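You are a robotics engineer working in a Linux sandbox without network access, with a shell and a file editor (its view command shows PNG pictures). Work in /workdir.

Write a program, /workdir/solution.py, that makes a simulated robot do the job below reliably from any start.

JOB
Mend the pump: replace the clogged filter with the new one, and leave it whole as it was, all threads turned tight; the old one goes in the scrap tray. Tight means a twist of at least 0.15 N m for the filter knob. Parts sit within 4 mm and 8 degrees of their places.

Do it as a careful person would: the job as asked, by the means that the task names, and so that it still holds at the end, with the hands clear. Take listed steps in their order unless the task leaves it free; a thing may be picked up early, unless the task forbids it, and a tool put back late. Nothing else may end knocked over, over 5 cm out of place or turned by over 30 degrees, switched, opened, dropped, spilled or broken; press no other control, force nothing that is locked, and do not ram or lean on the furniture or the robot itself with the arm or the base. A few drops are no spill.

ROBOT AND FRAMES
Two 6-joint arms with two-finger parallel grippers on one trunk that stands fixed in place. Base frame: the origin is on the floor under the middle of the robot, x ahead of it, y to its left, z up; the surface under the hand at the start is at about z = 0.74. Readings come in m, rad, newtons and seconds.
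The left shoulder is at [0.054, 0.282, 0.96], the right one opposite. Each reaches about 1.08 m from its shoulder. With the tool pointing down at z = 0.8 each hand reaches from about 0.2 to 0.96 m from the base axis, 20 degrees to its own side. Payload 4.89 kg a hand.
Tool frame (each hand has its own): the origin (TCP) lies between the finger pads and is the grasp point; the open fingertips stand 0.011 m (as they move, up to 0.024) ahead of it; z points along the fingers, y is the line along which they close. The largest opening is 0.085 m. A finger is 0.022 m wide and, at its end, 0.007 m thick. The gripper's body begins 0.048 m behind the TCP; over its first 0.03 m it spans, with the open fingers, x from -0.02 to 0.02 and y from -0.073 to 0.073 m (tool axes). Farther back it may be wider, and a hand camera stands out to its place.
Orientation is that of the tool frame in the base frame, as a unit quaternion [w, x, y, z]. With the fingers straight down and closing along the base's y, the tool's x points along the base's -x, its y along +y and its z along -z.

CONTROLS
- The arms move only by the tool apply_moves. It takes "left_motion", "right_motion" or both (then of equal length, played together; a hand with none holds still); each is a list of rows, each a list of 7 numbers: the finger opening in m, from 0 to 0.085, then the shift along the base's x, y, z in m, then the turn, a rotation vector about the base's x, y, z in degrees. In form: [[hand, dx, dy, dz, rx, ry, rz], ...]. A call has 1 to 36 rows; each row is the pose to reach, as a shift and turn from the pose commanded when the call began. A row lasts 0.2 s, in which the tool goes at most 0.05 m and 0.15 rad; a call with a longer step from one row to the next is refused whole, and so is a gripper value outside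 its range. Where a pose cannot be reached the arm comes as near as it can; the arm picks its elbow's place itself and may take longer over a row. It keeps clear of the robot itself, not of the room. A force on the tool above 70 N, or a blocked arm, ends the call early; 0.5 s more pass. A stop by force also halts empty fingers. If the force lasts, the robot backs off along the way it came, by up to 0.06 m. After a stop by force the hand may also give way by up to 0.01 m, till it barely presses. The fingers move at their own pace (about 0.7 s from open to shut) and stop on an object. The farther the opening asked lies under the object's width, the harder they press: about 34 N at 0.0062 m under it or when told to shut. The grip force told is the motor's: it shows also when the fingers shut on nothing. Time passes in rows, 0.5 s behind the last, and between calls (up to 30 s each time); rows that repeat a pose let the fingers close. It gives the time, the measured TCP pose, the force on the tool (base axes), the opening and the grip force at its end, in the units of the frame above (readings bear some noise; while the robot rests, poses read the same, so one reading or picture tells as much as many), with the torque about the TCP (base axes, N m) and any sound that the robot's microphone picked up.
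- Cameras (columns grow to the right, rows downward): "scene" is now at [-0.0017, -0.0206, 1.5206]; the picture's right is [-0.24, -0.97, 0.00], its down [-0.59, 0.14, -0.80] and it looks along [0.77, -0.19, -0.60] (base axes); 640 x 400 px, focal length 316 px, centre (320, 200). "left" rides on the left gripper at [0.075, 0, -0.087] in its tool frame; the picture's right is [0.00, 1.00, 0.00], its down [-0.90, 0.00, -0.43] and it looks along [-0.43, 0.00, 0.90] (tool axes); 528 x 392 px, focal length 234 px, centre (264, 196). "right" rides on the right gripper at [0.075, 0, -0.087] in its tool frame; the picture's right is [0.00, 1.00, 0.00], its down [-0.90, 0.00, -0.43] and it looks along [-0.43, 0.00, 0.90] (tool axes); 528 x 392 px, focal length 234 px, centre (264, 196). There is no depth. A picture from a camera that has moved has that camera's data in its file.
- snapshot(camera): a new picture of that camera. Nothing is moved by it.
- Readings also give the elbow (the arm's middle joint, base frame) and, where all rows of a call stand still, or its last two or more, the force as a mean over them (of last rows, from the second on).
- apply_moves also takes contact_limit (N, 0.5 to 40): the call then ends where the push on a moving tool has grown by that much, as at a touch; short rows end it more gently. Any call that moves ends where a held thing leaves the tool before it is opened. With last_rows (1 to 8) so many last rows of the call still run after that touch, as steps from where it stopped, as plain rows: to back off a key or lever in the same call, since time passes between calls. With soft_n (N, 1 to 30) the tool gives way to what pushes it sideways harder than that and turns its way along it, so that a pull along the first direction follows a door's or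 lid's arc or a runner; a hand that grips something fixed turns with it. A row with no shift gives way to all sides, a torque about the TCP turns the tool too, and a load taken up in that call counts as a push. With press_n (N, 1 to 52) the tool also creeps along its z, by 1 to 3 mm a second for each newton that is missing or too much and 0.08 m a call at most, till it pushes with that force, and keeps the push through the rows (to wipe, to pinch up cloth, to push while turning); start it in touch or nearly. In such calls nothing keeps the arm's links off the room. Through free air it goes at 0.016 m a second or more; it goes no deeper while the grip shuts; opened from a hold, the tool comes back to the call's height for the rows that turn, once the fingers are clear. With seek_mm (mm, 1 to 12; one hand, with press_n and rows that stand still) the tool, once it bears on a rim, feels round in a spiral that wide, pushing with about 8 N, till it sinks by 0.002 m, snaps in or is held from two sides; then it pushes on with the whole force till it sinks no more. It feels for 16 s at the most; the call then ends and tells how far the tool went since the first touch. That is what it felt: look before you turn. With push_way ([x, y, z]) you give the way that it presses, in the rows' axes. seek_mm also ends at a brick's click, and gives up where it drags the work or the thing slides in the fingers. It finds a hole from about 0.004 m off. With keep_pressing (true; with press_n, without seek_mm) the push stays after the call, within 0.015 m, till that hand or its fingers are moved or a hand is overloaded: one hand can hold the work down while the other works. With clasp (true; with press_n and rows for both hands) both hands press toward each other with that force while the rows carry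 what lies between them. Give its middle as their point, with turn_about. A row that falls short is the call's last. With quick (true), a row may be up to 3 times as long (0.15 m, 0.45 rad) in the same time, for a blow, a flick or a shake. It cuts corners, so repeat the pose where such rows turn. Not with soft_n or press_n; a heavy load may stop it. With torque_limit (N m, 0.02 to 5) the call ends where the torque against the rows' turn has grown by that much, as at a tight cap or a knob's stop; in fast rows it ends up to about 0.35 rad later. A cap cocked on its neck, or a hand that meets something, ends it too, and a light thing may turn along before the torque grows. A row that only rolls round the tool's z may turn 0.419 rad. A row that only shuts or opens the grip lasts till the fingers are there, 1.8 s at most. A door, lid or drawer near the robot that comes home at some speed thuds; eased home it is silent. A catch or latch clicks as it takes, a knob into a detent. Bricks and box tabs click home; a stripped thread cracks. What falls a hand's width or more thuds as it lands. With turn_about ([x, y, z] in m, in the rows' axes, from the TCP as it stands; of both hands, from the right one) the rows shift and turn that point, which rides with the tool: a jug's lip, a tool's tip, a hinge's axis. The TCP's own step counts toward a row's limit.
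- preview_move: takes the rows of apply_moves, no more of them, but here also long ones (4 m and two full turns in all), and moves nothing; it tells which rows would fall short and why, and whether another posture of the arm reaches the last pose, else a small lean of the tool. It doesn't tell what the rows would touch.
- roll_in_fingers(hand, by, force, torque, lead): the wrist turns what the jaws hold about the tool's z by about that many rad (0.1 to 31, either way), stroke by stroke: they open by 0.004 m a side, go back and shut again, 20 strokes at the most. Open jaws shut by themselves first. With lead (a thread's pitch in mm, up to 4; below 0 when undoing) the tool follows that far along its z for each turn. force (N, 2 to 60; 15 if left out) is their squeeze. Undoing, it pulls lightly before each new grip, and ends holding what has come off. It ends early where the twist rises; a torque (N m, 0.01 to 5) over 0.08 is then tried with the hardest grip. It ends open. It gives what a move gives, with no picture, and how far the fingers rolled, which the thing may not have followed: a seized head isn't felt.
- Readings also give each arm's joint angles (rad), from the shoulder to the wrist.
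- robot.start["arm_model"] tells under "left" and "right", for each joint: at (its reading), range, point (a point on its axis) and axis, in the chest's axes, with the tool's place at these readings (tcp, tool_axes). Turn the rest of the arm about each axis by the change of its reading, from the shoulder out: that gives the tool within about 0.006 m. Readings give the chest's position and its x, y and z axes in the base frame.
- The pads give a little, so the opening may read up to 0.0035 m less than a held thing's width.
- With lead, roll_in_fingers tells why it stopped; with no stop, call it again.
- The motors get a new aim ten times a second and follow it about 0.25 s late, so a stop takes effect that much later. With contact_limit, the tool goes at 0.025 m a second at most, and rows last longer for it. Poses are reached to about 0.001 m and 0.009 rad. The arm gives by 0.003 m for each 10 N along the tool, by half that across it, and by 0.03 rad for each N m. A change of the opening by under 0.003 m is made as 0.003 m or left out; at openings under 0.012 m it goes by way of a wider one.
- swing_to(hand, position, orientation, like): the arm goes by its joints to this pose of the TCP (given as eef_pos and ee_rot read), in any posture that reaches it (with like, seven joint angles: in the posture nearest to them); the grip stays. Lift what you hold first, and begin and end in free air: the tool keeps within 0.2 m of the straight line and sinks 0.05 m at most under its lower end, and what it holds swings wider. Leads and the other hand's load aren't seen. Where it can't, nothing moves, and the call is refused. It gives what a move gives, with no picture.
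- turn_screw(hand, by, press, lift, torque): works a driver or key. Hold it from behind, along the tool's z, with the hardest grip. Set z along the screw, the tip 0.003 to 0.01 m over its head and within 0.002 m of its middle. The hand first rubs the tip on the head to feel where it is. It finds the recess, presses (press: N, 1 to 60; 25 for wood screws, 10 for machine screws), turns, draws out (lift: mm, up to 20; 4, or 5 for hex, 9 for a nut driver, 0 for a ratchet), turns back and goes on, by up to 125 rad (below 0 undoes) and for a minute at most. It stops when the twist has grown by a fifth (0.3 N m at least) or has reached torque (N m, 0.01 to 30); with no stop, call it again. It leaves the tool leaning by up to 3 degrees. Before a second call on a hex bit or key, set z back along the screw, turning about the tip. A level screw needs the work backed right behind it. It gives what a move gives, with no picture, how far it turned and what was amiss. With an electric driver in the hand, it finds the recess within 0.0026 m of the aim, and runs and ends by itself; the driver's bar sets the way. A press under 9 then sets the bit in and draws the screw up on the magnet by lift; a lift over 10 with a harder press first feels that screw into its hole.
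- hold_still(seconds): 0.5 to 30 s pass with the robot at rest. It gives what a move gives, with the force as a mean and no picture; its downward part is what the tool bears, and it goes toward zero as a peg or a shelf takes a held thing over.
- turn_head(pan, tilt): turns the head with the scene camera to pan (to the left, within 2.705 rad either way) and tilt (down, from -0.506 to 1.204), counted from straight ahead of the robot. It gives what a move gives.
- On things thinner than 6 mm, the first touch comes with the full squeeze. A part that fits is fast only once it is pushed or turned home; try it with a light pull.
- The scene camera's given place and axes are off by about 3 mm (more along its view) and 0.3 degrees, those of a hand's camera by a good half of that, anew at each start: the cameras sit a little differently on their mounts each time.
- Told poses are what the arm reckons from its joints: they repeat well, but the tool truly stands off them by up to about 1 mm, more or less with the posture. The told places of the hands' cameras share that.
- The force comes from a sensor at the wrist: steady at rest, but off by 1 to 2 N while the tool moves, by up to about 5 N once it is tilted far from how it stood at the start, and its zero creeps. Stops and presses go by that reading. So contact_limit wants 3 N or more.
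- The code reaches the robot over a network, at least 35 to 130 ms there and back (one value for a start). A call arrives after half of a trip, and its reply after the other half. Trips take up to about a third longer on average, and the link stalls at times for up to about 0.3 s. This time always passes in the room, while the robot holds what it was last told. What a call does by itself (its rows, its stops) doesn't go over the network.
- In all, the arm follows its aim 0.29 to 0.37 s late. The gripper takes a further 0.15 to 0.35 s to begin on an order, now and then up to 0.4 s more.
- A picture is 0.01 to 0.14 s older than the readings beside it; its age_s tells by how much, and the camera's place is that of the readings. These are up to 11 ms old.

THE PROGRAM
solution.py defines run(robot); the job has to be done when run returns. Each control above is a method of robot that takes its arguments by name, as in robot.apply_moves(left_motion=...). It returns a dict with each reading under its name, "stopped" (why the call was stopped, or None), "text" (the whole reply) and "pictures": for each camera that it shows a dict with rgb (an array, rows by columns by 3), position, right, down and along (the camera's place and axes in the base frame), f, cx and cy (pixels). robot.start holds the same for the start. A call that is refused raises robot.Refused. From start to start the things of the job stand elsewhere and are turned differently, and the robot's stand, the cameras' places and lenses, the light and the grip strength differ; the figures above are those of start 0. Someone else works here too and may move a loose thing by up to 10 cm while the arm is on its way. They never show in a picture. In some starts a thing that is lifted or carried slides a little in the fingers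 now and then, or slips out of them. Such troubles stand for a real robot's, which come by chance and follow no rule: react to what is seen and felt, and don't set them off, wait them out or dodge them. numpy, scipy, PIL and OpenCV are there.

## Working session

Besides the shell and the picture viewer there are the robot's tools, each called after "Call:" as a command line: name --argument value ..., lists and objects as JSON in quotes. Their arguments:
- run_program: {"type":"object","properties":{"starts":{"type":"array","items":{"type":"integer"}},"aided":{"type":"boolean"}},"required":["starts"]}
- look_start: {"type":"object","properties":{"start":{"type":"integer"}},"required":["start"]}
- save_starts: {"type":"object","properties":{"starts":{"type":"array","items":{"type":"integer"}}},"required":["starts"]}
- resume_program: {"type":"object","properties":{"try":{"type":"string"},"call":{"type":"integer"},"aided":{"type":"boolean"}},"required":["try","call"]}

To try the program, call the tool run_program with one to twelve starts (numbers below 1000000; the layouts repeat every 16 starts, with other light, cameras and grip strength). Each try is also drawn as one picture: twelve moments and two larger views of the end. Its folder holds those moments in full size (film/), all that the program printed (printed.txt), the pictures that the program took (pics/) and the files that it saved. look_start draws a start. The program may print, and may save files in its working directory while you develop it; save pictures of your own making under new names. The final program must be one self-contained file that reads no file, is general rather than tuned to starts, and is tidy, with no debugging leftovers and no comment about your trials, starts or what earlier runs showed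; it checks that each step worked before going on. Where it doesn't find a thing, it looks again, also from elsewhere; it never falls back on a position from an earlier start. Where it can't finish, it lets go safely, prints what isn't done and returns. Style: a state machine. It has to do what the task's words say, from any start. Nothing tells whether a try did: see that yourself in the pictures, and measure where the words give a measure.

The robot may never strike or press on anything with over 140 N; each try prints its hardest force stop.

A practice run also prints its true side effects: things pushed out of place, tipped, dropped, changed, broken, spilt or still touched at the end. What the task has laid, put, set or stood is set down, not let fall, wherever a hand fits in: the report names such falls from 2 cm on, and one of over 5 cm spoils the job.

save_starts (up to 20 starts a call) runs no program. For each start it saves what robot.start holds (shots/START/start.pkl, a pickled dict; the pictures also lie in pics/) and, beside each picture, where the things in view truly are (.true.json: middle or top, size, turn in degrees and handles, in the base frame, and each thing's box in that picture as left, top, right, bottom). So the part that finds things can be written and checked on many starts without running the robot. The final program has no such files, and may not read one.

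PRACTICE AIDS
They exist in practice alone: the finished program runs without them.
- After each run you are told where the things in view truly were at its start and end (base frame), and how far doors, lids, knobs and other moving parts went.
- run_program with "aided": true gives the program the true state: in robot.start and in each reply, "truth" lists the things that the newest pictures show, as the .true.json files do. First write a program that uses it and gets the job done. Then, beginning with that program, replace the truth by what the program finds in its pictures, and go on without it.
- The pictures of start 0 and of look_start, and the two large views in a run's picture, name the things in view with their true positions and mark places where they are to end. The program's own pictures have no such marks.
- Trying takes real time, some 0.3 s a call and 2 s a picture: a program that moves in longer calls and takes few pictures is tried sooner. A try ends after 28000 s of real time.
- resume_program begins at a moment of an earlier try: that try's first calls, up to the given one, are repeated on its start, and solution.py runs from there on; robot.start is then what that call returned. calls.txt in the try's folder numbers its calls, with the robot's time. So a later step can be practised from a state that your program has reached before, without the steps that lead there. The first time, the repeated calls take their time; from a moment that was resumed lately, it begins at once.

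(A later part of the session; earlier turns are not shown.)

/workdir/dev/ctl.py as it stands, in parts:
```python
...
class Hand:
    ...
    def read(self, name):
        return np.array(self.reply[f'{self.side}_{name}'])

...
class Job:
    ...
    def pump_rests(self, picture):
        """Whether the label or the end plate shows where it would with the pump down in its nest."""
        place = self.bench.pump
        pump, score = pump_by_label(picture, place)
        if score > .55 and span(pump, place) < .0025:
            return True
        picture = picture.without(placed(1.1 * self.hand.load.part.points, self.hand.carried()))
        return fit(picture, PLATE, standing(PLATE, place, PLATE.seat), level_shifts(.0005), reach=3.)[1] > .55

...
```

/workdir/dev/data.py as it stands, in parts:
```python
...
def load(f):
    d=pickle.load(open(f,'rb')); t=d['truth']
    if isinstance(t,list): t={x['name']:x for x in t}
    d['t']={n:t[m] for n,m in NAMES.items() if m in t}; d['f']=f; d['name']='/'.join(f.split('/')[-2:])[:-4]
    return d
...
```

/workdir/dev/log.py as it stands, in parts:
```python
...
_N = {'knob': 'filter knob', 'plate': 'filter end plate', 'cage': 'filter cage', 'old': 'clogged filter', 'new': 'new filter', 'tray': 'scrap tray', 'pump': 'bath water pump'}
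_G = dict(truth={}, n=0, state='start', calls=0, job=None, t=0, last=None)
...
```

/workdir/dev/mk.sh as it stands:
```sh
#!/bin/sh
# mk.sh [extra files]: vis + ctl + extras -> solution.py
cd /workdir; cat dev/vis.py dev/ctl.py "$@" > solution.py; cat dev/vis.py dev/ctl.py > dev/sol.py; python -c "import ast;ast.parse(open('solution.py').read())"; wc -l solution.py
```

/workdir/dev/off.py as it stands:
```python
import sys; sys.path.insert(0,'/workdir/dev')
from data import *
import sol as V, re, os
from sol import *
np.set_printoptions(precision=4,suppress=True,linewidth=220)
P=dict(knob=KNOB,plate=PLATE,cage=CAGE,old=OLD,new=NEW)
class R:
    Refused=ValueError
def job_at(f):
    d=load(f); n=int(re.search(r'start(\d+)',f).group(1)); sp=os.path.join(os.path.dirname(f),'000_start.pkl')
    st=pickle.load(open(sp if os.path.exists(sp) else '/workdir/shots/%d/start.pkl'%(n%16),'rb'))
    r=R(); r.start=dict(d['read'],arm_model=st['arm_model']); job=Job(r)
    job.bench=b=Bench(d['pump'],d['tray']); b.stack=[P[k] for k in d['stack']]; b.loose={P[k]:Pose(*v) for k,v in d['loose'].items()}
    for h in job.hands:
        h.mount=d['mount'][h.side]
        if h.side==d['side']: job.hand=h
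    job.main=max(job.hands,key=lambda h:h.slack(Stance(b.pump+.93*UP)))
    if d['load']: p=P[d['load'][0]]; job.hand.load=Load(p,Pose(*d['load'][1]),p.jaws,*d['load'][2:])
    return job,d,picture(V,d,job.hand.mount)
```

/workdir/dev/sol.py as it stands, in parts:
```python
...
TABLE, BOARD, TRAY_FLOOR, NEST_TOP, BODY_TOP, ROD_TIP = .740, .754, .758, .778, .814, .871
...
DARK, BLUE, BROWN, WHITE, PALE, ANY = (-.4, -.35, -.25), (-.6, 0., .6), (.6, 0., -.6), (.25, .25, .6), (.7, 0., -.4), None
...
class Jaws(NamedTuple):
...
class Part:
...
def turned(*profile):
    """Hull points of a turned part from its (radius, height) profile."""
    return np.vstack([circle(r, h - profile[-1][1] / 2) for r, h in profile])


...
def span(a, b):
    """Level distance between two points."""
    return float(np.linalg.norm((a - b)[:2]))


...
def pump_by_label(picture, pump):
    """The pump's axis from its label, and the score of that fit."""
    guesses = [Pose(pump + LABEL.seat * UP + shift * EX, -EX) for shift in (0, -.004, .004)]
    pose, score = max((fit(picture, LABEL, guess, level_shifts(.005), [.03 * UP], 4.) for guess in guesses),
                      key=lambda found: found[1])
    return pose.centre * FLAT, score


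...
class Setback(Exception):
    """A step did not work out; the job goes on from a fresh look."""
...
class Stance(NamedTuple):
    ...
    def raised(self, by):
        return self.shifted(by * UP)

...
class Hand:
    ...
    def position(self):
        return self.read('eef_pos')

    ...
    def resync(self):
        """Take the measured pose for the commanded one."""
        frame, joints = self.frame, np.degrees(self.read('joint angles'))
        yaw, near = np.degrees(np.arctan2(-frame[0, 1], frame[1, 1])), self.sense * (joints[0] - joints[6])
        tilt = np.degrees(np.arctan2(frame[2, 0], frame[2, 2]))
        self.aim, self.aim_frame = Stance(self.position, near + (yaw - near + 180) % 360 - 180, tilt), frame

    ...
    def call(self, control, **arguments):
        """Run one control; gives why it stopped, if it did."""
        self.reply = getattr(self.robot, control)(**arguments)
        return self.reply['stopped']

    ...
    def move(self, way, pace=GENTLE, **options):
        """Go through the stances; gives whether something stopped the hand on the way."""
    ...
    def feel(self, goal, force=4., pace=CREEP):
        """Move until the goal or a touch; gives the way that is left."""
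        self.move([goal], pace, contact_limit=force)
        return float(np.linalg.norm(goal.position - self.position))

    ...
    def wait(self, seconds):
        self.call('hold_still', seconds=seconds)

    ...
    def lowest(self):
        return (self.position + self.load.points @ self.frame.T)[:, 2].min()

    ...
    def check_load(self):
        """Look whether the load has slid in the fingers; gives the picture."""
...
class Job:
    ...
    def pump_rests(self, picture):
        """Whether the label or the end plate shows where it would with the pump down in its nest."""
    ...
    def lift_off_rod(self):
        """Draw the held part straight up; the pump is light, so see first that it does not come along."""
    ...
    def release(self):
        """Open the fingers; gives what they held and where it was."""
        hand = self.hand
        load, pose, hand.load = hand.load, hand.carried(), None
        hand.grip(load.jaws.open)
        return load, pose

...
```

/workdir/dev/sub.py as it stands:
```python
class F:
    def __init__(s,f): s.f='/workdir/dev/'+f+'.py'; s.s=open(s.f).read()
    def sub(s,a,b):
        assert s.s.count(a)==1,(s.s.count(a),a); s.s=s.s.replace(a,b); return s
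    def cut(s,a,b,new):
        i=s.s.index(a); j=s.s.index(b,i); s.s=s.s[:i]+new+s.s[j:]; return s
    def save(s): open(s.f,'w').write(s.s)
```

View /tmp/a.png

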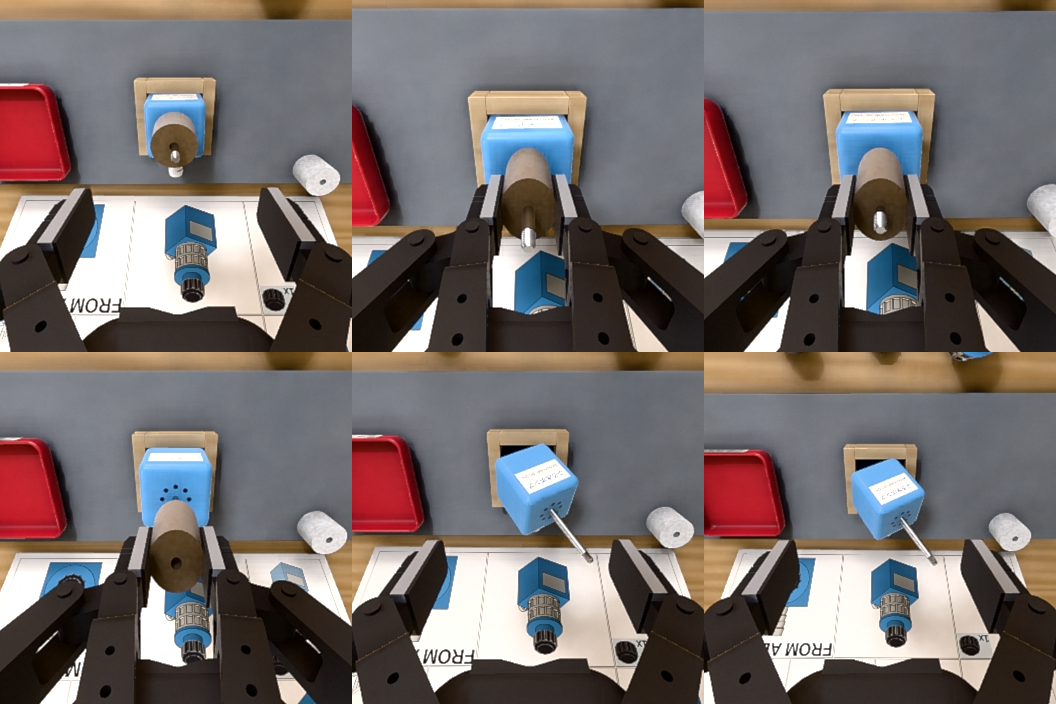

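```bash
cd /workdir/dev && python - <<'E'
from sub import F
f=F('vis')
f.cut("OLD = Part(","LABEL = ",'''# Felt is soft: only a light grip leaves its bore wide enough for the rod.
LIGHT = Jaws(.056, .0322, .0315)
OLD = Part('clogged filter', turned((.019, 0), (.019, .034)), ANY, BODY_TOP, (1, -1), LIGHT, .012)
NEW = replace(OLD, name='new filter', tint=WHITE)
''')
f.save()
f=F('ctl')
f.sub("jaws is not NEW.jaws","jaws is not LIGHT")
f.cut("    def lift_off_rod(self):","    def release(self):",'''    def lift_off_rod(self):
        """Draw the held part straight up in short stages; the pump is light, so see each time that it stays down."""
        hand, start = self.hand, self.hand.aim
        for _ in range(8):
            rise = min(ROD_TIP + hand.load.margin - hand.lowest(), .015)
            if rise < .002:
                return
            hand.move([hand.aim.raised(rise)])
            if not self.pump_rests(hand.check_load()):
                hand.feel(start, 8.)
                raise Setback(f'the pump came up with the {self.release()[0].part.name}')

''')
f.save()
E
cd ..; dev/mk.sh dev/log.py; cat > /tmp/t16.py <<'E'
import sys; sys.path.insert(0,'/workdir/dev')
from off import *
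import glob
A={}
for r in sorted(glob.glob('/workdir/runs/0[12][0-9]_*')):
    if r.split('/')[-1][:3] not in ('018','019','020','022','028','029'): continue
    for f in sorted(glob.glob(r+'/*_take_off.pkl')+glob.glob(r+'/*_unscrew.pkl')):
        d=load(f)
        if not d['load'] or d['load'][2] is None: continue
        job,d,pic=job_at(f); h=job.hand; b=job.bench
        p,s=pump_by_label(pic,b.pump); ok=job.pump_rests(pic); z=d['t']['pump']['centre'][2]
        A.setdefault((d['load'][0],h.position[2]>.9),[]).append((s,span(p,b.pump)*1e3))
        if not ok or z>.813: print(d['name'],d['load'][0],ok,'%.2f %.1f'%(s,span(p,b.pump)*1e3),z,h.position[2])
for k,a in A.items(): print(k,len(a),np.percentile(a,[0,5,50,95,100],axis=0).T.round(2).tolist())
E
python /tmp/t16.py
```

```text
1476 solution.py
018_start14/011_unscrew knob False 0.18 6.2 0.828 0.9079
029_start59/021_take_off old False 0.64 5.4 0.836 0.9174
('knob', np.True_) 49 [[0.09, 0.1, 0.17, 0.26, 0.3], [0.67, 1.03, 6.19, 8.59, 9.64]]
('plate', np.True_) 41 [[0.64, 0.67, 0.75, 0.91, 0.92], [0.04, 0.06, 0.25, 0.4, 0.53]]
('old', np.True_) 41 [[0.64, 0.7, 0.83, 0.95, 0.97], [0.05, 0.15, 0.33, 0.7, 5.39]]
('cage', np.True_) 21 [[0.68, 0.71, 0.86, 0.96, 0.97], [0.0, 0.02, 0.24, 0.46, 0.48]]
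('plate', np.False_) 36 [[0.72, 0.78, 0.89, 0.98, 0.98], [0.03, 0.07, 0.3, 0.46, 0.53]]
('cage', np.False_) 20 [[0.8, 0.81, 0.97, 0.99, 0.99], [0.02, 0.06, 0.26, 0.53, 0.67]]
('old', np.False_) 36 [[0.81, 0.84, 0.93, 0.99, 0.99], [0.0, 0.08, 0.39, 0.74, 0.94]]
```

```bash
cd /workdir && sed -i 's/span(pump, place) < .0025/span(pump, place) < .002/' dev/ctl.py && dev/mk.sh dev/log.py; cat > dev/stats.py <<'E'
"""stats.py prefix : one line a run with its margins"""
import sys,glob,re
for r in sorted(glob.glob('/workdir/runs/%s*'%sys.argv[1])):
    t=open(r+'/log.txt').read(); f=lambda p:[float(x) for x in re.findall(p,t)]
    holds=re.findall(r'hold (\w+) \w+ yaw \S+ tilt \S+ (\S+) (\S+)',t)
    print(r.split('/')[-1][4:],'sight %.2f'%min(f(r'sight p\d+ \w+ (\S+)') or [0]),'shift %.1f'%max(f(r'shift (\S+)')),'slid',t.count('SLID'),'seat',re.findall(r'seated (\w)\w+ (\S+)',t) and ' '.join(a+b for a,b in re.findall(r'seated (\w)\w+ (\S+)',t)),
          ' '.join('%s%.1f/%.0f'%(k[0],float(w)*1e3,float(g)) for k,w,g in holds if k in('old','new')),'grip',holds[0][2],*re.findall(r'tight (\w+ yaw \S+)',t),*re.findall(r'Setback: the (.*)',t)[:3])
E
python dev/stats.py 029
```

```text
1476 solution.py
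start49 sight 0.98 shift 1.3 slid 0 seat T-3.2 T-0.1 T-0.1 o27.6/26 n32.4/4 n32.4/4 grip 54.2 True yaw -6
start51 sight 0.95 shift 1.5 slid 0 seat T-3.1 T-0.1 T-0.2 T-0.1 o27.7/24 n32.0/2 n32.0/2 grip 42.5 True yaw -3
start52 sight 0.83 shift 0.5 slid 0 seat T-3.5 T0.0 T0.2 o27.9/20 o28.5/20 n32.5/3 grip 34.7 True yaw -9
start53 sight 0.84 shift 2.9 slid 0 seat T-2.8 T-0.4 T0.3 o27.8/24 n31.8/2 grip 40.0 True yaw -3
start54 sight 0.88 shift 5.9 slid 3 seat T1.7 T-2.6 T-0.1 T-0.2 o27.9/21 o27.5/20 n32.3/2 n32.0/2 grip 35.6 True yaw -3
start55 sight 0.72 shift 1.1 slid 0 seat T-2.8 T-0.8 T-0.2 T-0.5 o27.5/25 o27.2/28 n32.0/2 grip 59.7 True yaw -3
start56 sight 0.70 shift 1.3 slid 0 seat T-2.8 T-0.9 T-0.2 o26.9/30 o25.6/24 n31.7/2 grip 57.5 True yaw -9 clogged filter slipped out of the fingers
start57 sight 0.83 shift 0.6 slid 0 seat T-3.3 T-0.2 T-0.2 o27.5/24 n32.5/4 n32.5/4 grip 49.8 True yaw -3
start58 sight 0.93 shift 2.6 slid 0 seat T-2.9 T-0.9 T-0.2 o28.1/23 n32.3/2 grip 44.6 True yaw -3
start59 sight 0.91 shift 1.7 slid 0 seat [] o27.3/30 grip 50.3 hand did not get where it was sent pump was not made out pump was not made out
start60 sight 0.81 shift 1.1 slid 0 seat T-2.6 T-0.1 T-0.0 T-0.4 o28.0/22 o28.0/22 n32.0/3 grip 25.6 True yaw -6
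start61 sight 0.99 shift 0.9 slid 0 seat F5.4 T-1.2 T0.1 o27.5/26 n32.3/4 n32.3/3 grip 41.7 True yaw -6
```

Call:
run_program --starts '[59,62,63,64,65,66,67,68,69,70,71,72]' --aided true

```text
start 59: the program ran to its end; ended at 606 s after 196 calls; force stops 0; side effects: none; picture: runs/030_start59/film.png
truly, at the start (base frame, m): new filter middle [0.852, 0.291, 0.771], turned -99.0 degrees; filter cage middle [0.781, 0.12, 0.833], turned -90.0 degrees; filter end plate middle [0.781, 0.12, 0.859], turned -90.0 degrees; filter knob middle [0.781, 0.12, 0.875], turned -90.0 degrees; clogged filter middle [0.781, 0.12, 0.831], turned -90.0 degrees; pump scrap top [0.801, -0.065, 0.758], turned -90.0 degrees; scrap tray middle [0.801, -0.065, 0.765], turned -90.0 degrees; bath water pump middle [0.795, 0.12, 0.812], turned -90.0 degrees
truly, at the end (base frame, m): new filter middle [0.78, 0.12, 0.831], turned -104.0 degrees; filter cage middle [0.781, 0.119, 0.833], turned -96.0 degrees; filter end plate middle [0.781, 0.119, 0.859], turned -85.0 degrees; filter knob middle [0.781, 0.12, 0.875], turned -102.0 degrees; clogged filter middle [0.805, -0.068, 0.775], turned -90.0 degrees; pump scrap top [0.801, -0.065, 0.758], turned -90.0 degrees
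0 setbacks 0 drops; The pump is mended and the clogged filter is in the scrap tr

start 62: the program ran to its end; ended at 597 s after 195 calls; force stops 0; side effects: none; picture: runs/030_start62/film.png
truly, at the start (base frame, m): new filter middle [0.874, -0.121, 0.771], turned 125.0 degrees; filter cage middle [0.831, -0.03, 0.833], turned -90.0 degrees; filter end plate middle [0.831, -0.03, 0.859], turned -90.0 degrees; filter knob middle [0.831, -0.03, 0.875], turned -90.0 degrees; clogged filter middle [0.831, -0.03, 0.831], turned -90.0 degrees; pump scrap top [0.851, -0.215, 0.758], turned -90.0 degrees
truly, at the end (base frame, m): filter cage middle [0.831, -0.03, 0.833], turned -90.0 degrees; filter end plate middle [0.831, -0.03, 0.859], turned -91.0 degrees; filter knob middle [0.831, -0.03, 0.875], turned -99.0 degrees; clogged filter middle [0.855, -0.216, 0.775], turned -89.0 degrees; pump scrap top [0.851, -0.215, 0.758], turned -90.0 degrees
0 setbacks 0 drops; The pump is mended and the clogged filter is in the scrap tr

start 63: the program ran to its end; ended at 638 s after 212 calls; force stops 0; side effects: none; picture: runs/030_start63/film.png
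truly, at the start (base frame, m): new filter middle [0.743, 0.13, 0.771], turned 152.0 degrees; filter cage middle [0.731, 0.02, 0.833], turned -90.0 degrees; filter end plate middle [0.731, 0.02, 0.859], turned -90.0 degrees; filter knob middle [0.731, 0.02, 0.875], turned -90.0 degrees; clogged filter middle [0.731, 0.02, 0.831], turned -90.0 degrees; pump scrap top [0.751, -0.165, 0.758], turned -90.0 degrees; scrap tray middle [0.751, -0.165, 0.765], turned -90.0 degrees; small yellow t-shirt middle [0.849, -0.401, 0.772], its own corners (two of the hem, then the upper outer ends) [[0.77, -0.406, 0.741], [0.842, -0.397, 0.741], [0.898, -0.499, 0.741], [0.794, -0.324, 0.741]], the middle of its top edge [0.933, -0.423, 0.745], 20% lying open; bath water pump middle [0.745, 0.02, 0.812], turned -90.0 degrees; slate service board middle [0.731, 0.02, 0.759], turned -90.0 degrees; pump leaflet middle [0.94, 0.038, 0.873], turned -90.0 degrees
truly, at the end (base frame, m): new filter middle [0.732, 0.02, 0.831], turned 116.0 degrees; filter cage middle [0.732, 0.019, 0.833], turned -92.0 degrees; filter end plate middle [0.731, 0.02, 0.859], turned -95.0 degrees; filter knob middle [0.731, 0.02, 0.875], turned -100.0 degrees; clogged filter middle [0.754, -0.167, 0.775], turned -89.0 degrees; pump scrap top [0.751, -0.165, 0.758], turned -90.0 degrees
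0 setbacks 0 drops; The pump is mended and the clogged filter is in the scrap tr

start 64: the program ran to its end; ended at 653 s after 230 calls; force stops 0; side effects: none; picture: runs/030_start64/film.png
truly, at the start (base frame, m): new filter middle [0.799, 0.189, 0.771], turned 55.0 degrees; filter cage middle [0.781, -0.03, 0.833], turned -90.0 degrees; filter end plate middle [0.781, -0.03, 0.859], turned -90.0 degrees; filter knob middle [0.781, -0.03, 0.875], turned -90.0 degrees; clogged filter middle [0.781, -0.03, 0.831], turned -90.0 degrees; pump scrap top [0.801, -0.215, 0.758], turned -90.0 degrees; scrap tray middle [0.801, -0.215, 0.765], turned -90.0 degrees; small yellow t-shirt middle [0.899, -0.451, 0.772], its own corners (two of the hem, then the upper outer ends) [[0.82, -0.456, 0.741], [0.892, -0.447, 0.741], [0.948, -0.549, 0.741], [0.844, -0.374, 0.741]], the middle of its top edge [0.983, -0.473, 0.745], 20% lying open; bath water pump middle [0.795, -0.03, 0.812], turned -90.0 degrees; slate service board middle [0.781, -0.03, 0.759], turned -90.0 degrees
truly, at the end (base frame, m): new filter middle [0.782, -0.029, 0.831], turned 56.0 degrees; filter cage middle [0.781, -0.03, 0.833], turned -92.0 degrees; filter end plate middle [0.782, -0.03, 0.859], turned -91.0 degrees; filter knob middle [0.781, -0.03, 0.875], turned -102.0 degrees; clogged filter middle [0.805, -0.214, 0.775], turned -89.0 degrees; pump scrap top [0.801, -0.215, 0.758], turned -90.0 degrees
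0 setbacks 0 drops; The pump is mended and the clogged filter is in the scrap tr

start 65: the program ran to its end; ended at 690 s after 225 calls; force stops 0; side effects: none; picture: runs/030_start65/film.png
truly, at the start (base frame, m): new filter middle [0.816, 0.189, 0.771], turned -90.0 degrees; filter cage middle [0.781, -0.03, 0.833], turned -90.0 degrees; filter end plate middle [0.781, -0.03, 0.859], turned -90.0 degrees; filter knob middle [0.781, -0.03, 0.875], turned -90.0 degrees; clogged filter middle [0.781, -0.03, 0.831], turned -90.0 degrees; pump scrap top [0.801, -0.215, 0.758], turned -90.0 degrees; scrap tray middle [0.801, -0.215, 0.765], turned -90.0 degrees
truly, at the end (base frame, m): new filter middle [0.78, -0.03, 0.831], turned -91.0 degrees; filter cage middle [0.781, -0.03, 0.833], turned -91.0 degrees; filter end plate middle [0.782, -0.03, 0.859], turned -93.0 degrees; filter knob middle [0.781, -0.03, 0.875], turned -97.0 degrees; clogged filter middle [0.804, -0.217, 0.775], turned -89.0 degrees; pump scrap top [0.801, -0.215, 0.758], turned -90.0 degrees
1 setbacks 0 drops; The pump is mended and the clogged filter is in the scrap tr

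start 66: the program ran to its end; ended at 560 s after 173 calls; force stops 0; side effects: none; picture: runs/030_start66/film.png
truly, at the start (base frame, m): new filter middle [0.784, 0.14, 0.771], turned -61.0 degrees; filter cage middle [0.731, -0.03, 0.833], turned -90.0 degrees; filter end plate middle [0.731, -0.03, 0.859], turned -90.0 degrees; filter knob middle [0.731, -0.03, 0.875], turned -90.0 degrees; clogged filter middle [0.731, -0.03, 0.831], turned -90.0 degrees; pump scrap top [0.751, -0.215, 0.758], turned -90.0 degrees; scrap tray middle [0.751, -0.215, 0.765], turned -90.0 degrees; bath water pump middle [0.745, -0.03, 0.812], turned -90.0 degrees; slate service board middle [0.731, -0.03, 0.759], turned -90.0 degrees
truly, at the end (base frame, m): new filter middle [0.73, -0.03, 0.831], turned -69.0 degrees; filter cage middle [0.731, -0.031, 0.833], turned -91.0 degrees; filter end plate middle [0.731, -0.031, 0.859], turned -91.0 degrees; filter knob middle [0.731, -0.03, 0.875], turned -102.0 degrees; clogged filter middle [0.756, -0.213, 0.775], turned -89.0 degrees; pump scrap top [0.751, -0.215, 0.758], turned -90.0 degrees
0 setbacks 0 drops; The pump is mended and the clogged filter is in the scrap tr

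start 67: the program ran to its end; ended at 581 s after 170 calls; force stops 0; side effects: none; picture: runs/030_start67/film.png
truly, at the start (base frame, m): new filter middle [0.896, 0.093, 0.771], turned 16.0 degrees; filter cage middle [0.831, -0.03, 0.833], turned -90.0 degrees; filter end plate middle [0.831, -0.03, 0.859], turned -90.0 degrees; filter knob middle [0.831, -0.03, 0.875], turned -90.0 degrees; clogged filter middle [0.831, -0.03, 0.831], turned -90.0 degrees; pump scrap top [0.851, -0.215, 0.758], turned -90.0 degrees
truly, at the end (base frame, m): new filter middle [0.831, -0.029, 0.831], turned 15.0 degrees; filter cage middle [0.831, -0.029, 0.833], turned -91.0 degrees; filter end plate middle [0.831, -0.029, 0.859], turned -91.0 degrees; filter knob middle [0.831, -0.03, 0.875], turned -100.0 degrees; clogged filter middle [0.854, -0.218, 0.775], turned -89.0 degrees; pump scrap top [0.851, -0.215, 0.758], turned -90.0 degrees
0 setbacks 0 drops; The pump is mended and the clogged filter is in the scrap tr

start 68: the program ran to its end; ended at 604 s after 186 calls; force stops 0; side effects: none; picture: runs/030_start68/film.png
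truly, at the start (base frame, m): new filter middle [0.837, 0.256, 0.771], turned -136.0 degrees; filter cage middle [0.781, 0.07, 0.833], turned -90.0 degrees; filter end plate middle [0.781, 0.07, 0.859], turned -90.0 degrees; filter knob middle [0.781, 0.07, 0.875], turned -90.0 degrees; clogged filter middle [0.781, 0.07, 0.831], turned -90.0 degrees; pump scrap top [0.801, -0.115, 0.758], turned -90.0 degrees; scrap tray middle [0.801, -0.115, 0.765], turned -90.0 degrees; bath water pump middle [0.795, 0.07, 0.812], turned -90.0 degrees; slate service board middle [0.781, 0.07, 0.759], turned -90.0 degrees
truly, at the end (base frame, m): new filter middle [0.782, 0.07, 0.831], turned -138.0 degrees; filter cage middle [0.781, 0.07, 0.833], turned -91.0 degrees; filter end plate middle [0.781, 0.071, 0.859], turned -91.0 degrees; filter knob middle [0.781, 0.07, 0.875], turned -101.0 degrees; clogged filter middle [0.806, -0.116, 0.775], turned -88.0 degrees; pump scrap top [0.801, -0.115, 0.758], turned -90.0 degrees
0 setbacks 0 drops; The pump is mended and the clogged filter is in the scrap tr

start 69: the program ran to its end; ended at 580 s after 189 calls; force stops 0; side effects: none; picture: runs/030_start69/film.png
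truly, at the start (base frame, m): new filter middle [0.805, -0.094, 0.771], turned 103.0 degrees; filter cage middle [0.731, -0.03, 0.833], turned -90.0 degrees; filter end plate middle [0.731, -0.03, 0.859], turned -90.0 degrees; filter knob middle [0.731, -0.03, 0.875], turned -90.0 degrees; clogged filter middle [0.731, -0.03, 0.831], turned -90.0 degrees; pump scrap top [0.751, -0.215, 0.758], turned -90.0 degrees; scrap tray middle [0.751, -0.215, 0.765], turned -90.0 degrees; small yellow t-shirt middle [0.849, -0.451, 0.772], its own corners (two of the hem, then the upper outer ends) [[0.77, -0.456, 0.741], [0.842, -0.447, 0.741], [0.898, -0.549, 0.741], [0.794, -0.374, 0.741]], the middle of its top edge [0.933, -0.473, 0.745], 20% lying open; bath water pump middle [0.745, -0.03, 0.812], turned -90.0 degrees; slate service board middle [0.731, -0.03, 0.759], turned -90.0 degrees
truly, at the end (base frame, m): new filter middle [0.732, -0.03, 0.831], turned -169.0 degrees; filter cage middle [0.731, -0.03, 0.833], turned -91.0 degrees; filter end plate middle [0.73, -0.03, 0.859], turned -91.0 degrees; filter knob middle [0.731, -0.03, 0.875], turned -98.0 degrees; clogged filter middle [0.755, -0.216, 0.775], turned -90.0 degrees; pump scrap top [0.751, -0.215, 0.758], turned -90.0 degrees
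0 setbacks 0 drops; The pump is mended and the clogged filter is in the scrap tr

start 70: the program ran to its end; ended at 672 s after 223 calls; force stops 0; side effects: none; picture: runs/030_start70/film.png
truly, at the start (base frame, m): new filter middle [0.853, 0.223, 0.771], turned 165.0 degrees; filter cage middle [0.831, 0.02, 0.833], turned -90.0 degrees; filter end plate middle [0.831, 0.02, 0.859], turned -90.0 degrees; filter knob middle [0.831, 0.02, 0.875], turned -90.0 degrees; clogged filter middle [0.831, 0.02, 0.831], turned -90.0 degrees; pump scrap top [0.851, -0.165, 0.758], turned -90.0 degrees; scrap tray middle [0.851, -0.165, 0.765], turned -90.0 degrees
truly, at the end (base frame, m): new filter middle [0.83, 0.019, 0.831], turned 164.0 degrees; filter cage middle [0.83, 0.02, 0.833], turned -89.0 degrees; filter end plate middle [0.831, 0.02, 0.859], turned -87.0 degrees; filter knob middle [0.831, 0.02, 0.875], turned -121.0 degrees; clogged filter middle [0.854, -0.167, 0.775], turned -89.0 degrees; pump scrap top [0.851, -0.165, 0.758], turned -90.0 degrees
1 setbacks 0 drops; The pump is mended and the clogged filter is in the scrap tr

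start 71: the program ran to its end; ended at 561 s after 170 calls; force stops 0; side effects: none; picture: runs/030_start71/film.png
truly, at the start (base frame, m): new filter middle [0.811, 0.199, 0.771], turned -117.0 degrees; filter cage middle [0.781, 0.02, 0.833], turned -90.0 degrees; filter end plate middle [0.781, 0.02, 0.859], turned -90.0 degrees; filter knob middle [0.781, 0.02, 0.875], turned -90.0 degrees; clogged filter middle [0.781, 0.02, 0.831], turned -90.0 degrees; pump scrap top [0.801, -0.165, 0.758], turned -90.0 degrees; bath water pump middle [0.795, 0.02, 0.812], turned -90.0 degrees; slate service board middle [0.781, 0.02, 0.759], turned -90.0 degrees; scrap tray middle [0.801, -0.165, 0.765], turned -90.0 degrees
truly, at the end (base frame, m): new filter middle [0.781, 0.02, 0.831], turned -88.0 degrees; filter cage middle [0.781, 0.02, 0.833], turned -92.0 degrees; filter end plate middle [0.781, 0.02, 0.859], turned -92.0 degrees; filter knob middle [0.781, 0.02, 0.875], turned -98.0 degrees; clogged filter middle [0.804, -0.166, 0.775], turned -90.0 degrees; pump scrap top [0.801, -0.165, 0.758], turned -90.0 degrees
0 setbacks 0 drops; The pump is mended and the clogged filter is in the scrap tr

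start 72: the program ran to its end; ended at 898 s after 249 calls; force stops 0; side effects: none; picture: runs/030_start72/film.png
truly, at the start (base frame, m): new filter middle [0.894, 0.153, 0.771], turned -143.0 degrees; filter cage middle [0.831, 0.02, 0.833], turned -90.0 degrees; filter end plate middle [0.831, 0.02, 0.859], turned -90.0 degrees; filter knob middle [0.831, 0.02, 0.875], turned -90.0 degrees; clogged filter middle [0.831, 0.02, 0.831], turned -90.0 degrees; pump scrap top [0.851, -0.165, 0.758], turned -90.0 degrees; scrap tray middle [0.851, -0.165, 0.765], turned -90.0 degrees; small yellow t-shirt middle [0.949, -0.401, 0.772], its own corners (two of the hem, then the upper outer ends) [[0.87, -0.406, 0.741], [0.942, -0.397, 0.741], [0.998, -0.499, 0.741], [0.894, -0.324, 0.741]], the middle of its top edge [1.033, -0.423, 0.745], 20% lying open
truly, at the end (base frame, m): new filter middle [0.832, 0.019, 0.831], turned -144.0 degrees; filter cage middle [0.832, 0.019, 0.833], turned -90.0 degrees; filter end plate middle [0.831, 0.019, 0.859], turned -87.0 degrees; filter knob middle [0.831, 0.02, 0.875], turned 34.0 degrees; clogged filter middle [0.853, -0.169, 0.775], turned -85.0 degrees; pump scrap top [0.851, -0.165, 0.758], turned -90.0 degrees
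1 setbacks 0 drops; The pump is mended and the clogged filter is in the scrap tr
```

```bash
cd /workdir; python dev/stats.py 030; for s in 65 70 72; do echo == $s; grep -B7 -A7 "Setback" runs/030_start$s/log.txt | grep -v "^inspect" | sed -E 's/ +/ /g' | cut -c1-140; done; echo; sed -n '/TIGHTEN/,$p' runs/030_start72/log.txt | sed -E 's/ +/ /g'| cut -c1-140 | head -30
```

```text
start59 sight 0.87 shift 2.5 slid 0 seat T-3.4 T-1.5 T-0.1 T-0.4 o32.5/7 n32.0/3 grip 50.3 True yaw -6
start62 sight 0.82 shift 1.2 slid 0 seat T-2.8 T-0.3 T-0.1 T-0.3 o32.8/6 n32.8/3 grip 22.9 True yaw -6
start63 sight 0.76 shift 1.8 slid 0 seat T-2.9 T-1.6 T-0.2 T-0.3 o33.1/5 o33.1/5 n31.9/2 grip 34.0 True yaw -6
start64 sight 0.87 shift 1.1 slid 0 seat T-2.6 T-0.4 T-0.1 T-0.2 o32.8/5 n32.5/3 n32.5/4 grip 42.1 True yaw -6
start65 sight 0.99 shift 0.8 slid 0 seat T-3.0 T-0.3 T-0.1 T-0.4 o32.7/5 n32.4/4 n32.4/4 grip 39.0 True yaw -6 fingers did not get the clogged filter
start66 sight 0.95 shift 0.9 slid 0 seat T-2.7 T0.1 T0.4 o32.9/5 n31.8/3 n31.8/2 grip 44.0 True yaw -6
start67 sight 0.94 shift 0.6 slid 0 seat T-2.9 T-0.5 T-0.0 o33.1/4 n32.4/3 n32.8/2 grip 36.9 True yaw -6
start68 sight 0.80 shift 1.4 slid 0 seat T-2.8 T-0.6 T-0.1 o32.4/6 o33.1/4 n32.8/4 grip 27.6 True yaw -9
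start69 sight 0.92 shift 1.2 slid 0 seat T-3.3 T-0.5 T0.1 T-0.2 o33.1/5 n33.1/3 grip 30.0 True yaw -6
start70 sight 0.42 shift 1.1 slid 0 seat T-3.1 T0.0 T0.0 T-0.2 o33.1/5 o33.1/5 n32.4/3 grip 32.7 True yaw -6 knob slipped out of the fingers
start71 sight 0.69 shift 0.9 slid 0 seat T-3.0 T-0.4 T-0.1 o32.8/4 o32.8/5 n32.3/3 grip 42.1 True yaw -6
start72 sight 0.70 shift 0.8 slid 0 seat T-3.3 T-0.3 T-0.3 o32.8/6 o32.8/6 n32.8/3 grip 28.3 False yaw -102 True yaw -9 knob did not come off its thread
== 65
 load p27 shift 0.5 err [-0. -0.2 -0. ] tilt 0
PARK #71 t254 p27 cage
 #73 t268 apply the force on the tool changed by as much as was [0.6311, -0.1193, 0.7775] [-0.1, -0.1, 0.7]
TAKE_OFF #77 t274 p28 
 #80 t282 apply the held thing left the tool; the commanded pose [0.7804, -0.0307, 0.8492] [-0.2, 0.2, 0.2]
 #89 t300 apply the held thing left the tool; the commanded pose [0.7805, -0.0303, 0.8489] [-0.5, 0.2, 0.1]
Setback: the fingers did not get the clogged filter
RECOVER #90 t302 p28 
TAKE_OFF #95 t310 p29 
 hold old right yaw 0 tilt 0 0.0327 5.1 [ 0.1035 0.111 -18.1994] err [-0.2 -0.4 0. ] tilt 0
 load p31 shift 0.2 err [-0.3 -0.4 -0.2] tilt 0
 load p32 shift 0.7 err [-0.3 0. -0.2] tilt 0
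 load p33 shift 0.8 err [-0.2 0.1 0.8] tilt 0
== 70
UNSCREW #19 t33 p9 
 #25 t172 roll_ it has come off its thread and is still held [0.8307, 0.0202, 0.9022] [0.7, -0.3, 0.0]
 hold knob left yaw 130 tilt 0 0.03 32.7 [ 0.2391 0.324 -18.5013] err [-0.8 1.1 -1.3] tilt 1
 load p12 shift 0.2 err [-1. 1. -1.2] tilt 1
PARK #28 t173 p12 knob
 #29 t179 apply the held thing left the tool; the commanded pose [0.7393, 0.0192, 0.8464] [0.1, -0.1, 1.0]
Setback: the knob slipped out of the fingers
RECOVER #29 t179 p12 
SEARCH #33 t186 p13 knob
 sight p14 knob 0.42 [ 0.923 -0.117 0.756] [0.55 0.83 0. ] err [ 154.8 -127.6 -7.5] tilt 0 next 0.35
 hidden p14 [0.767 0.011 0.763] err [-0.7 0.3 0. ] tilt 0
RESCUE #35 t189 p14 knob
 hold knob left yaw 0 tilt 12 0.0296 32.6 [ 6.502 -0.3856 -21.2016] err [0.8 0.2 0. ] tilt 0
== 72
 #159 t468 roll_ the grip shut on nothing [0.8287, 0.0198, 0.8941] [-1.2, -0.1, 0.1]
 tight False yaw -102
UNSCREW #201 t525 p51 
 #204 t577 roll_ it turns too hard, or the strokes slip, at about [0.8297, 0.0192, 0.8905] [-0.3, 0.6, 0.1]
 #205 t607 roll_ it turns too hard, or the strokes slip, at about [0.8298, 0.0188, 0.8905] [-1.3, 0.6, -0.4]
 #206 t638 roll_ it turns too hard, or the strokes slip, at about [0.8293, 0.0192, 0.8903] [-1.3, 0.0, -0.4]
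 #207 t704 roll_ it turns too hard, or the strokes slip, at about [0.8294, 0.0196, 0.8905] [-0.9, 0.6, 0.0]
Setback: the knob did not come off its thread
RECOVER #207 t704 p51 
SEARCH #212 t714 p52 knob
 sight p53 knob 0.81 [0.702 0.068 0.749] [0. 0. 1.] err [-0.8 -0.8 0. ] tilt 0 next 0.65
FETCH #216 t720 p54 
 sight p55 knob 0.93 [0.702 0.07 0.749] [0. 0. 1.] err [-1. 0.7 0. ] tilt 0 next 0.49

TIGHTEN #158 t444 p51 
 #159 t468 roll_ the grip shut on nothing [0.8287, 0.0198, 0.8941] [-1.2, -0.1, 0.1]
 tight False yaw -102
UNSCREW #201 t525 p51 
 #204 t577 roll_ it turns too hard, or the strokes slip, at about [0.8297, 0.0192, 0.8905] [-0.3, 0.6, 0.1]
 #205 t607 roll_ it turns too hard, or the strokes slip, at about [0.8298, 0.0188, 0.8905] [-1.3, 0.6, -0.4]
 #206 t638 roll_ it turns too hard, or the strokes slip, at about [0.8293, 0.0192, 0.8903] [-1.3, 0.0, -0.4]
 #207 t704 roll_ it turns too hard, or the strokes slip, at about [0.8294, 0.0196, 0.8905] [-0.9, 0.6, 0.0]
Setback: the knob did not come off its thread
RECOVER #207 t704 p51 
inspect p52 ['new', 'cage', 'plate'] [0.8299 0.0191] err [-1.1 0.1 0. ] tilt 0
SEARCH #212 t714 p52 knob
 sight p53 knob 0.81 [0.702 0.068 0.749] [0. 0. 1.] err [-0.8 -0.8 0. ] tilt 0 next 0.65
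inspect p54 ['new', 'cage', 'plate'] [0.8298 0.0196] err [-1.2 0.6 0. ] tilt 0
FETCH #216 t720 p54 
 sight p55 knob 0.93 [0.702 0.07 0.749] [0. 0. 1.] err [-1. 0.7 0. ] tilt 0 next 0.49
 hold knob left yaw 0 tilt 0 0.03 25.4 [ -0.1265 0.6421 -16.5995] err [-0.7 0.6 0. ] tilt 0
 load p58 shift 0.8 err [-0. 0.6 0.1] tilt 0
FIT #226 t735 p58 knob
 load p59 shift 0.5 err [-0. 0.6 0.4] tilt 0
 #231 t750 apply the force on the tool changed by as much as was [0.8299, 0.0194, 0.8955] [-0.4, 0.7, 0.4]
TIGHTEN #231 t750 p59 
 #233 t868 roll_ the twist at the wrist rose to the torque asked [0.8319, 0.0197, 0.8928] [-1.3, 0.5, -0.6]
 tight True yaw -9
inspect p60 ['new', 'cage', 'plate', 'knob'] [0.8297 0.0199] err [-1.3 -0.1 0. ] tilt 0
FINISH #246 t889 p60 
 sight p61 old 1.05 [ 0.851 -0.17 0.775] [0. 0. 1.] err [-1.9 -0.8 0. ] tilt 0 next 0.67
The pump is mended and the clogged filter is in the scrap tray.
END t898 cpu 11
```

```bash
cd /workdir && sed -n '/hold knob.*yaw 0/,/TIGHTEN/p' runs/030_start72/log.txt | head -8 | sed -E 's/ +/ /g'| cut -c1-150; sed -n '150,162p' runs/030_start72/calls.txt | tr '\n' ';'; echo; ls runs/030_start72/film | tr '\n' ' '; for r in runs/029_* runs/030_*; do echo -n "${r##*start}: "; grep -B2 -A1 "^TIGHTEN" $r/log.txt | grep "#" | head -3 | sed -E 's/ +/ /g; s/the force on the tool changed by as much as was//; s/the twist at the wrist rose to the torque asked/tw/; s/TIGHTEN #[0-9]+ //; s/#[0-9]+ //g' | tr '\n' ' ' | cut -c1-170; echo; done
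```

```text
 hold knob left yaw 0 tilt 0 0.03 26.0 [ 0.7196 0.508 -16.9956] err [0.2 1.2 0. ] tilt 0
 load p50 shift 0.1 err [-0.2 1. -0.5] tilt 0
FIT #153 t430 p50 knob
 load p51 shift 0.2 err [ 0.4 0.7 -0.1] tilt 0
 #158 t444 apply the force on the tool changed by as much as was [0.8288, 0.0192, 0.8955] [0.2, 0.4, -1.9]
TIGHTEN #158 t444 p51 
 hold knob left yaw 0 tilt 0 0.03 25.4 [ -0.1265 0.6421 -16.5995] err [-0.7 0.6 0. ] tilt 0
 load p58 shift 0.8 err [-0. 0.6 0.1] tilt 0
150 427.9 s hold_still;151 428.0 s snapshot;152 429.5 s apply_moves;153 429.6 s snapshot;154 439.9 s apply_moves;155 440.1 s snapshot;156 441.6 s apply_moves;157 443.0 s apply_moves;158 444.4 s apply_moves;159 467.6 s roll_in_fingers;160 469.4 s apply_moves;161 471.2 s apply_moves;162 473.1 s apply_moves;
00_0s.png 01_16s.png 02_34s.png 03_177s.png 04_211s.png 05_254s.png 06_322s.png 07_380s.png 08_468s.png 09_577s.png 10_745s.png 11_898s.png 49:  t413 apply  [0.7801, -0.0297, 0.8957] [0.6, -0.2, -0.2] t413 p46   t525 roll_ tw [0.7795, -0.0295, 0.8927] [0.2, 0.0, 0.2] 

51:  t488 apply  [0.8296, -0.0305, 0.8959] [0.4, -0.2, 0.9] t488 p55   t607 roll_ tw [0.8313, -0.0303, 0.8933] [-0.3, -0.7, 0.3] 

52:  t416 apply  [0.7809, 0.0705, 0.8962] [0.0, 0.2, 0.4] t416 p45   t533 roll_ tw [0.7811, 0.07, 0.8926] [0.3, 0.2, -0.4] 

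53:  t357 apply  [0.7307, -0.0304, 0.8959] [-0.3, -0.2, 0.9] t357 p40   t473 roll_ tw [0.7307, -0.0297, 0.8929] [-0.5, 0.6, 0.1] 

54:  t479 apply  [0.8306, 0.0195, 0.8953] [-0.6, -0.5, 1.1] t479 p54   t591 roll_ tw [0.831, 0.0193, 0.8912] [-0.5, -0.4, 0.1] 

55:  t492 apply  [0.7806, 0.0192, 0.8955] [-0.7, -0.6, 0.1] t492 p55   t606 roll_ tw [0.7815, 0.0203, 0.8939] [-0.2, -0.4, -0.3] 

56:  t441 apply  [0.831, 0.0201, 0.8961] [0.7, -1.2, 1.4] t441 p50   t556 roll_ tw [0.8302, 0.0197, 0.8933] [-0.1, -0.9, 0.3] 

57:  t432 apply  [0.7792, -0.0305, 0.8958] [0.5, -0.3, 0.7] t432 p45   t551 roll_ tw [0.7808, -0.0299, 0.8923] [-0.2, -0.1, -0.1] 

58:  t382 apply  [0.7304, -0.0297, 0.8958] [0.7, -0.3, -0.4] t382 p40   t497 roll_ tw [0.7309, -0.0299, 0.893] [0.2, -0.5, -0.3] 

59: 
60:  t501 apply  [0.7803, 0.0197, 0.8958] [0.2, -0.6, 0.9] t501 p55   t616 roll_ tw [0.7801, 0.0195, 0.894] [0.1, -0.5, -0.3] 

61:  t457 apply  [0.7805, -0.0296, 0.8961] [0.4, 0.1, 0.6] t457 p45   t574 roll_ tw [0.7813, -0.0298, 0.8935] [0.2, -0.1, -0.2] 

59:  t462 apply  [0.7811, 0.1195, 0.8952] [0.3, -0.1, 0.7] t462 p60   t580 roll_ tw [0.7806, 0.12, 0.8933] [0.2, -0.4, -0.7] 

62:  t453 apply  [0.8304, -0.0289, 0.8955] [0.4, -0.4, 0.5] t453 p59   t571 roll_ tw [0.8303, -0.0299, 0.8928] [0.5, -0.4, -0.4] 

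63:  t497 apply  [0.7318, 0.0188, 0.8958] [0.0, -0.9, 0.8] t497 p64   t613 roll_ tw [0.7308, 0.019, 0.8923] [-0.3, 0.2, 0.5] 

64:  t514 apply  [0.7807, -0.0301, 0.8955] [-0.6, -0.6, 0.3] t514 p65   t628 roll_ tw [0.7814, -0.0301, 0.8915] [0.2, 0.5, -0.8] 

65:  t544 apply  [0.7804, -0.0302, 0.8959] [0.7, 0.5, 0.7] t544 p65   t662 roll_ tw [0.7804, -0.029, 0.8935] [-0.3, 0.6, 0.1] 

66:  t421 apply  [0.7307, -0.0299, 0.896] [-0.4, -0.6, 0.4] t421 p53   t536 roll_ tw [0.7302, -0.0295, 0.8939] [-0.4, 0.0, -0.7] 

67:  t435 apply  [0.8307, -0.0292, 0.8956] [-0.6, 0.0, 0.9] t435 p52   t554 roll_ tw [0.831, -0.029, 0.8922] [-1.2, 0.9, 0.0] 

68:  t457 apply  [0.7826, 0.0704, 0.8964] [-1.2, -0.5, 0.0] t457 p51   t576 roll_ tw [0.781, 0.0701, 0.8938] [-0.1, -0.5, -0.2] 

69:  t440 apply  [0.7299, -0.0304, 0.8958] [0.2, -0.9, 0.3] t440 p59   t555 roll_ tw [0.7309, -0.03, 0.8928] [-0.8, -0.4, -0.6] 

70:  t534 apply  [0.8317, 0.0196, 0.8959] [1.2, -0.5, 1.0] t534 p69   t646 roll_ tw [0.8316, 0.0197, 0.8925] [0.4, -0.6, -0.2] 

71:  t420 apply  [0.7797, 0.0203, 0.895] [-0.1, -0.3, 1.3] t420 p52   t536 roll_ tw [0.7813, 0.0189, 0.8941] [-0.4, 0.0, 0.6] 

72:  t444 apply  [0.8288, 0.0192, 0.8955] [0.2, 0.4, -1.9] t444 p51   t468 roll_ the grip shut on nothing [0.8287, 0.0198, 0.8941] [-1.2, -0.1, 0.1] 
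```

```bash
cd /workdir && cat > dev/x4.py <<'E'
def show(job, tag):
    h = job.hand; job.robot.snapshot(camera=h.side); k = _G['truth'][_N['knob']]; p = _G['truth'][_N['pump']]
    print(tag, 't%.0f' % _G['t'], h.position, h.read('force'), h.read('gripper_width'), 'j7 %.2f' % h.read('joint angles')[6], 'knob', k['centre'], k['tilt'], k['yaw'], 'pump', p['centre'])
def go(job):
    hand = job.hand; hand.load = None
    hand.wait(.5); hand.resync(); show(job, 'start')
    for by in (.5, 1, 2, 3, 3, 3):
        print(hand.call('roll_in_fingers', hand=hand.side, by=by, force=20, lead=1., torque=.2), [l for l in hand.reply['text'].split('\n') if 'roll' in l or 'heard' in l])
        show(job, 'by %s' % by)
E
python dev/res.py runs/030_start72/051_fit.pkl dev/x4.py
```

```text
1501 solution.py
resume call 155
```

Call:
resume_program --try "030_start72" --call 158 --aided true

```text
start 72: the program ran to its end; ended at 551 s after 14 calls; force stops 0; side effects: none; picture: runs/031_start72/film.png
truly, at the start (base frame, m): new filter middle [0.894, 0.153, 0.771], turned -143.0 degrees; filter cage middle [0.831, 0.02, 0.833], turned -90.0 degrees; filter end plate middle [0.831, 0.02, 0.859], turned -90.0 degrees; filter knob middle [0.831, 0.02, 0.875], turned -90.0 degrees; clogged filter middle [0.831, 0.02, 0.831], turned -90.0 degrees; pump scrap top [0.851, -0.165, 0.758], turned -90.0 degrees; scrap tray middle [0.851, -0.165, 0.765], turned -90.0 degrees; small yellow t-shirt middle [0.949, -0.401, 0.772], its own corners (two of the hem, then the upper outer ends) [[0.87, -0.406, 0.741], [0.942, -0.397, 0.741], [0.998, -0.499, 0.741], [0.894, -0.324, 0.741]], the middle of its top edge [1.033, -0.423, 0.745], 20% lying open
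truly, at the end (base frame, m): new filter middle [0.83, 0.019, 0.831], turned -142.0 degrees; filter cage middle [0.832, 0.02, 0.833], turned -87.0 degrees; filter end plate middle [0.831, 0.02, 0.859], turned -84.0 degrees; filter knob middle [0.831, 0.02, 0.877], turned -83.0 degrees; clogged filter middle [0.853, -0.169, 0.775], turned -85.0 degrees; pump scrap top [0.851, -0.165, 0.758], turned -90.0 degrees; bath water pump middle [0.845, 0.02, 0.812], turned -91.0 degrees; slate service board middle [0.831, 0.02, 0.759], turned -90.0 degrees; scrap tray middle [0.851, -0.165, 0.765], turned -90.0 degrees; pump leaflet middle [1.042, -0.073, 0.873], turned -89.0 degrees
0 setbacks 0 drops; by 3 t551 [0.8302 0.019  0.8977] [-0.7  0.9 -0.2] 0.0444 j7
```

```bash
cd /workdir && cut -c1-260 runs/031_start72/log.txt
```

```text
start t446 [0.8287 0.0192 0.8972] [ 0.1  1.5 -0.1] 0.0296 j7 0.32 knob [0.829, 0.019, 0.881] 0 -96.0 pump [0.844, 0.019, 0.813]
None ['fingers rolled: 0.506']
by 0.5 t452 [0.8281 0.0192 0.8966] [-0.3  0.7 -0.3] 0.0448 j7 -0.18 knob [0.831, 0.019, 0.879] 0 -116.0 pump [0.845, 0.019, 0.812]
None ['fingers rolled: 0.995']
by 1 t459 [0.8292 0.0205 0.8966] [-1.2 -0.4  0. ] 0.0452 j7 -1.18 knob [0.831, 0.02, 0.879] 0 -173.0 pump [0.845, 0.02, 0.812]
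None ['fingers rolled: 2.007']
by 2 t475 [0.8299 0.0197 0.8964] [-0.9  0.5 -0.6] 0.0456 j7 -2.12 knob [0.831, 0.019, 0.878] 0 72.0 pump [0.845, 0.019, 0.812]
None ['fingers rolled: 3.002']
by 3 t500 [0.8298 0.0189 0.8965] [-0.9  0.4  0. ] 0.0444 j7 -1.97 knob [0.83, 0.019, 0.878] 0 -99.0 pump [0.844, 0.019, 0.812]
None ['fingers rolled: 3.002']
by 3 t526 [0.8301 0.0191 0.897 ] [-1.1  0.2 -1. ] 0.0444 j7 -1.84 knob [0.831, 0.02, 0.877] 0 89.0 pump [0.845, 0.02, 0.812]
None ['fingers rolled: 3.002']
by 3 t551 [0.8302 0.019  0.8977] [-0.7  0.9 -0.2] 0.0444 j7 -1.70 knob [0.831, 0.02, 0.877] 0 -83.0 pump [0.845, 0.02, 0.812]
END t551 cpu 0
```

```bash
cd /workdir && cat > dev/x4.py <<'E'
def show(job, tag):
    h = job.hand; job.robot.snapshot(camera=h.side); k = _G['truth'][_N['knob']]; p = _G['truth'][_N['pump']]
    print(tag, 't%.0f' % _G['t'], h.position, h.read('force'), h.read('gripper_width'), 'j7 %.2f' % h.read('joint angles')[6], 'knob', k['centre'], k['tilt'], k['yaw'], 'pump', p['centre'])
def go(job):
    hand = job.hand; hand.load = None
    for by in (31,):
        print(hand.call('roll_in_fingers', hand=hand.side, by=by, force=20, lead=1., torque=.2), [l for l in hand.reply['text'].split('\n') if 'roll' in l or 'heard' in l])
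        show(job, 'by %s' % by)
E
python dev/res.py runs/030_start72/051_fit.pkl dev/x4.py
```

```text
1500 solution.py
resume call 155
```

Call:
resume_program --try "030_start72" --call 158 --aided true

```text
start 72: the program ran to its end; ended at 468 s after 2 calls; force stops 0; side effects: pump body is still touched; picture: runs/032_start72/film.png
truly, at the start (base frame, m): new filter middle [0.894, 0.153, 0.771], turned -143.0 degrees; filter cage middle [0.831, 0.02, 0.833], turned -90.0 degrees; filter end plate middle [0.831, 0.02, 0.859], turned -90.0 degrees; filter knob middle [0.831, 0.02, 0.875], turned -90.0 degrees; clogged filter middle [0.831, 0.02, 0.831], turned -90.0 degrees; pump scrap top [0.851, -0.165, 0.758], turned -90.0 degrees; scrap tray middle [0.851, -0.165, 0.765], turned -90.0 degrees; small yellow t-shirt middle [0.949, -0.401, 0.772], its own corners (two of the hem, then the upper outer ends) [[0.87, -0.406, 0.741], [0.942, -0.397, 0.741], [0.998, -0.499, 0.741], [0.894, -0.324, 0.741]], the middle of its top edge [1.033, -0.423, 0.745], 20% lying open
truly, at the end (base frame, m): new filter middle [0.83, 0.019, 0.831], turned -141.0 degrees; filter cage middle [0.83, 0.019, 0.833], turned -86.0 degrees; filter end plate middle [0.831, 0.019, 0.859], turned -83.0 degrees; filter knob middle [0.703, 0.069, 0.749], turned 41.0 degrees; clogged filter middle [0.853, -0.169, 0.775], turned -85.0 degrees; pump scrap top [0.851, -0.165, 0.758], turned -90.0 degrees; bath water pump middle [0.845, 0.019, 0.812], turned -90.0 degrees; slate service board middle [0.831, 0.02, 0.759], turned -90.0 degrees; scrap tray middle [0.851, -0.165, 0.765], turned -90.0 degrees; pump leaflet middle [1.042, -0.073, 0.873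], turned -89.0 degrees
0 setbacks 0 drops; by 31 t468 [0.8286 0.0198 0.8941] [-1.2 -0.1  0.1] 0.0 j7 0.
```

```bash
cd /workdir && cut -c1-260 runs/032_start72/log.txt
```

```text
   #156 t468 roll_  the grip shut on nothing [0.8286, 0.0198, 0.8941] [-1.2, -0.1, 0.1]
the grip shut on nothing ['fingers rolled: 2.967']
by 31 t468 [0.8286 0.0198 0.8941] [-1.2 -0.1  0.1] 0.0 j7 0.49 knob [0.703, 0.069, 0.749] 0 41.0 pump [0.845, 0.019, 0.812]
END t468 cpu 0
```

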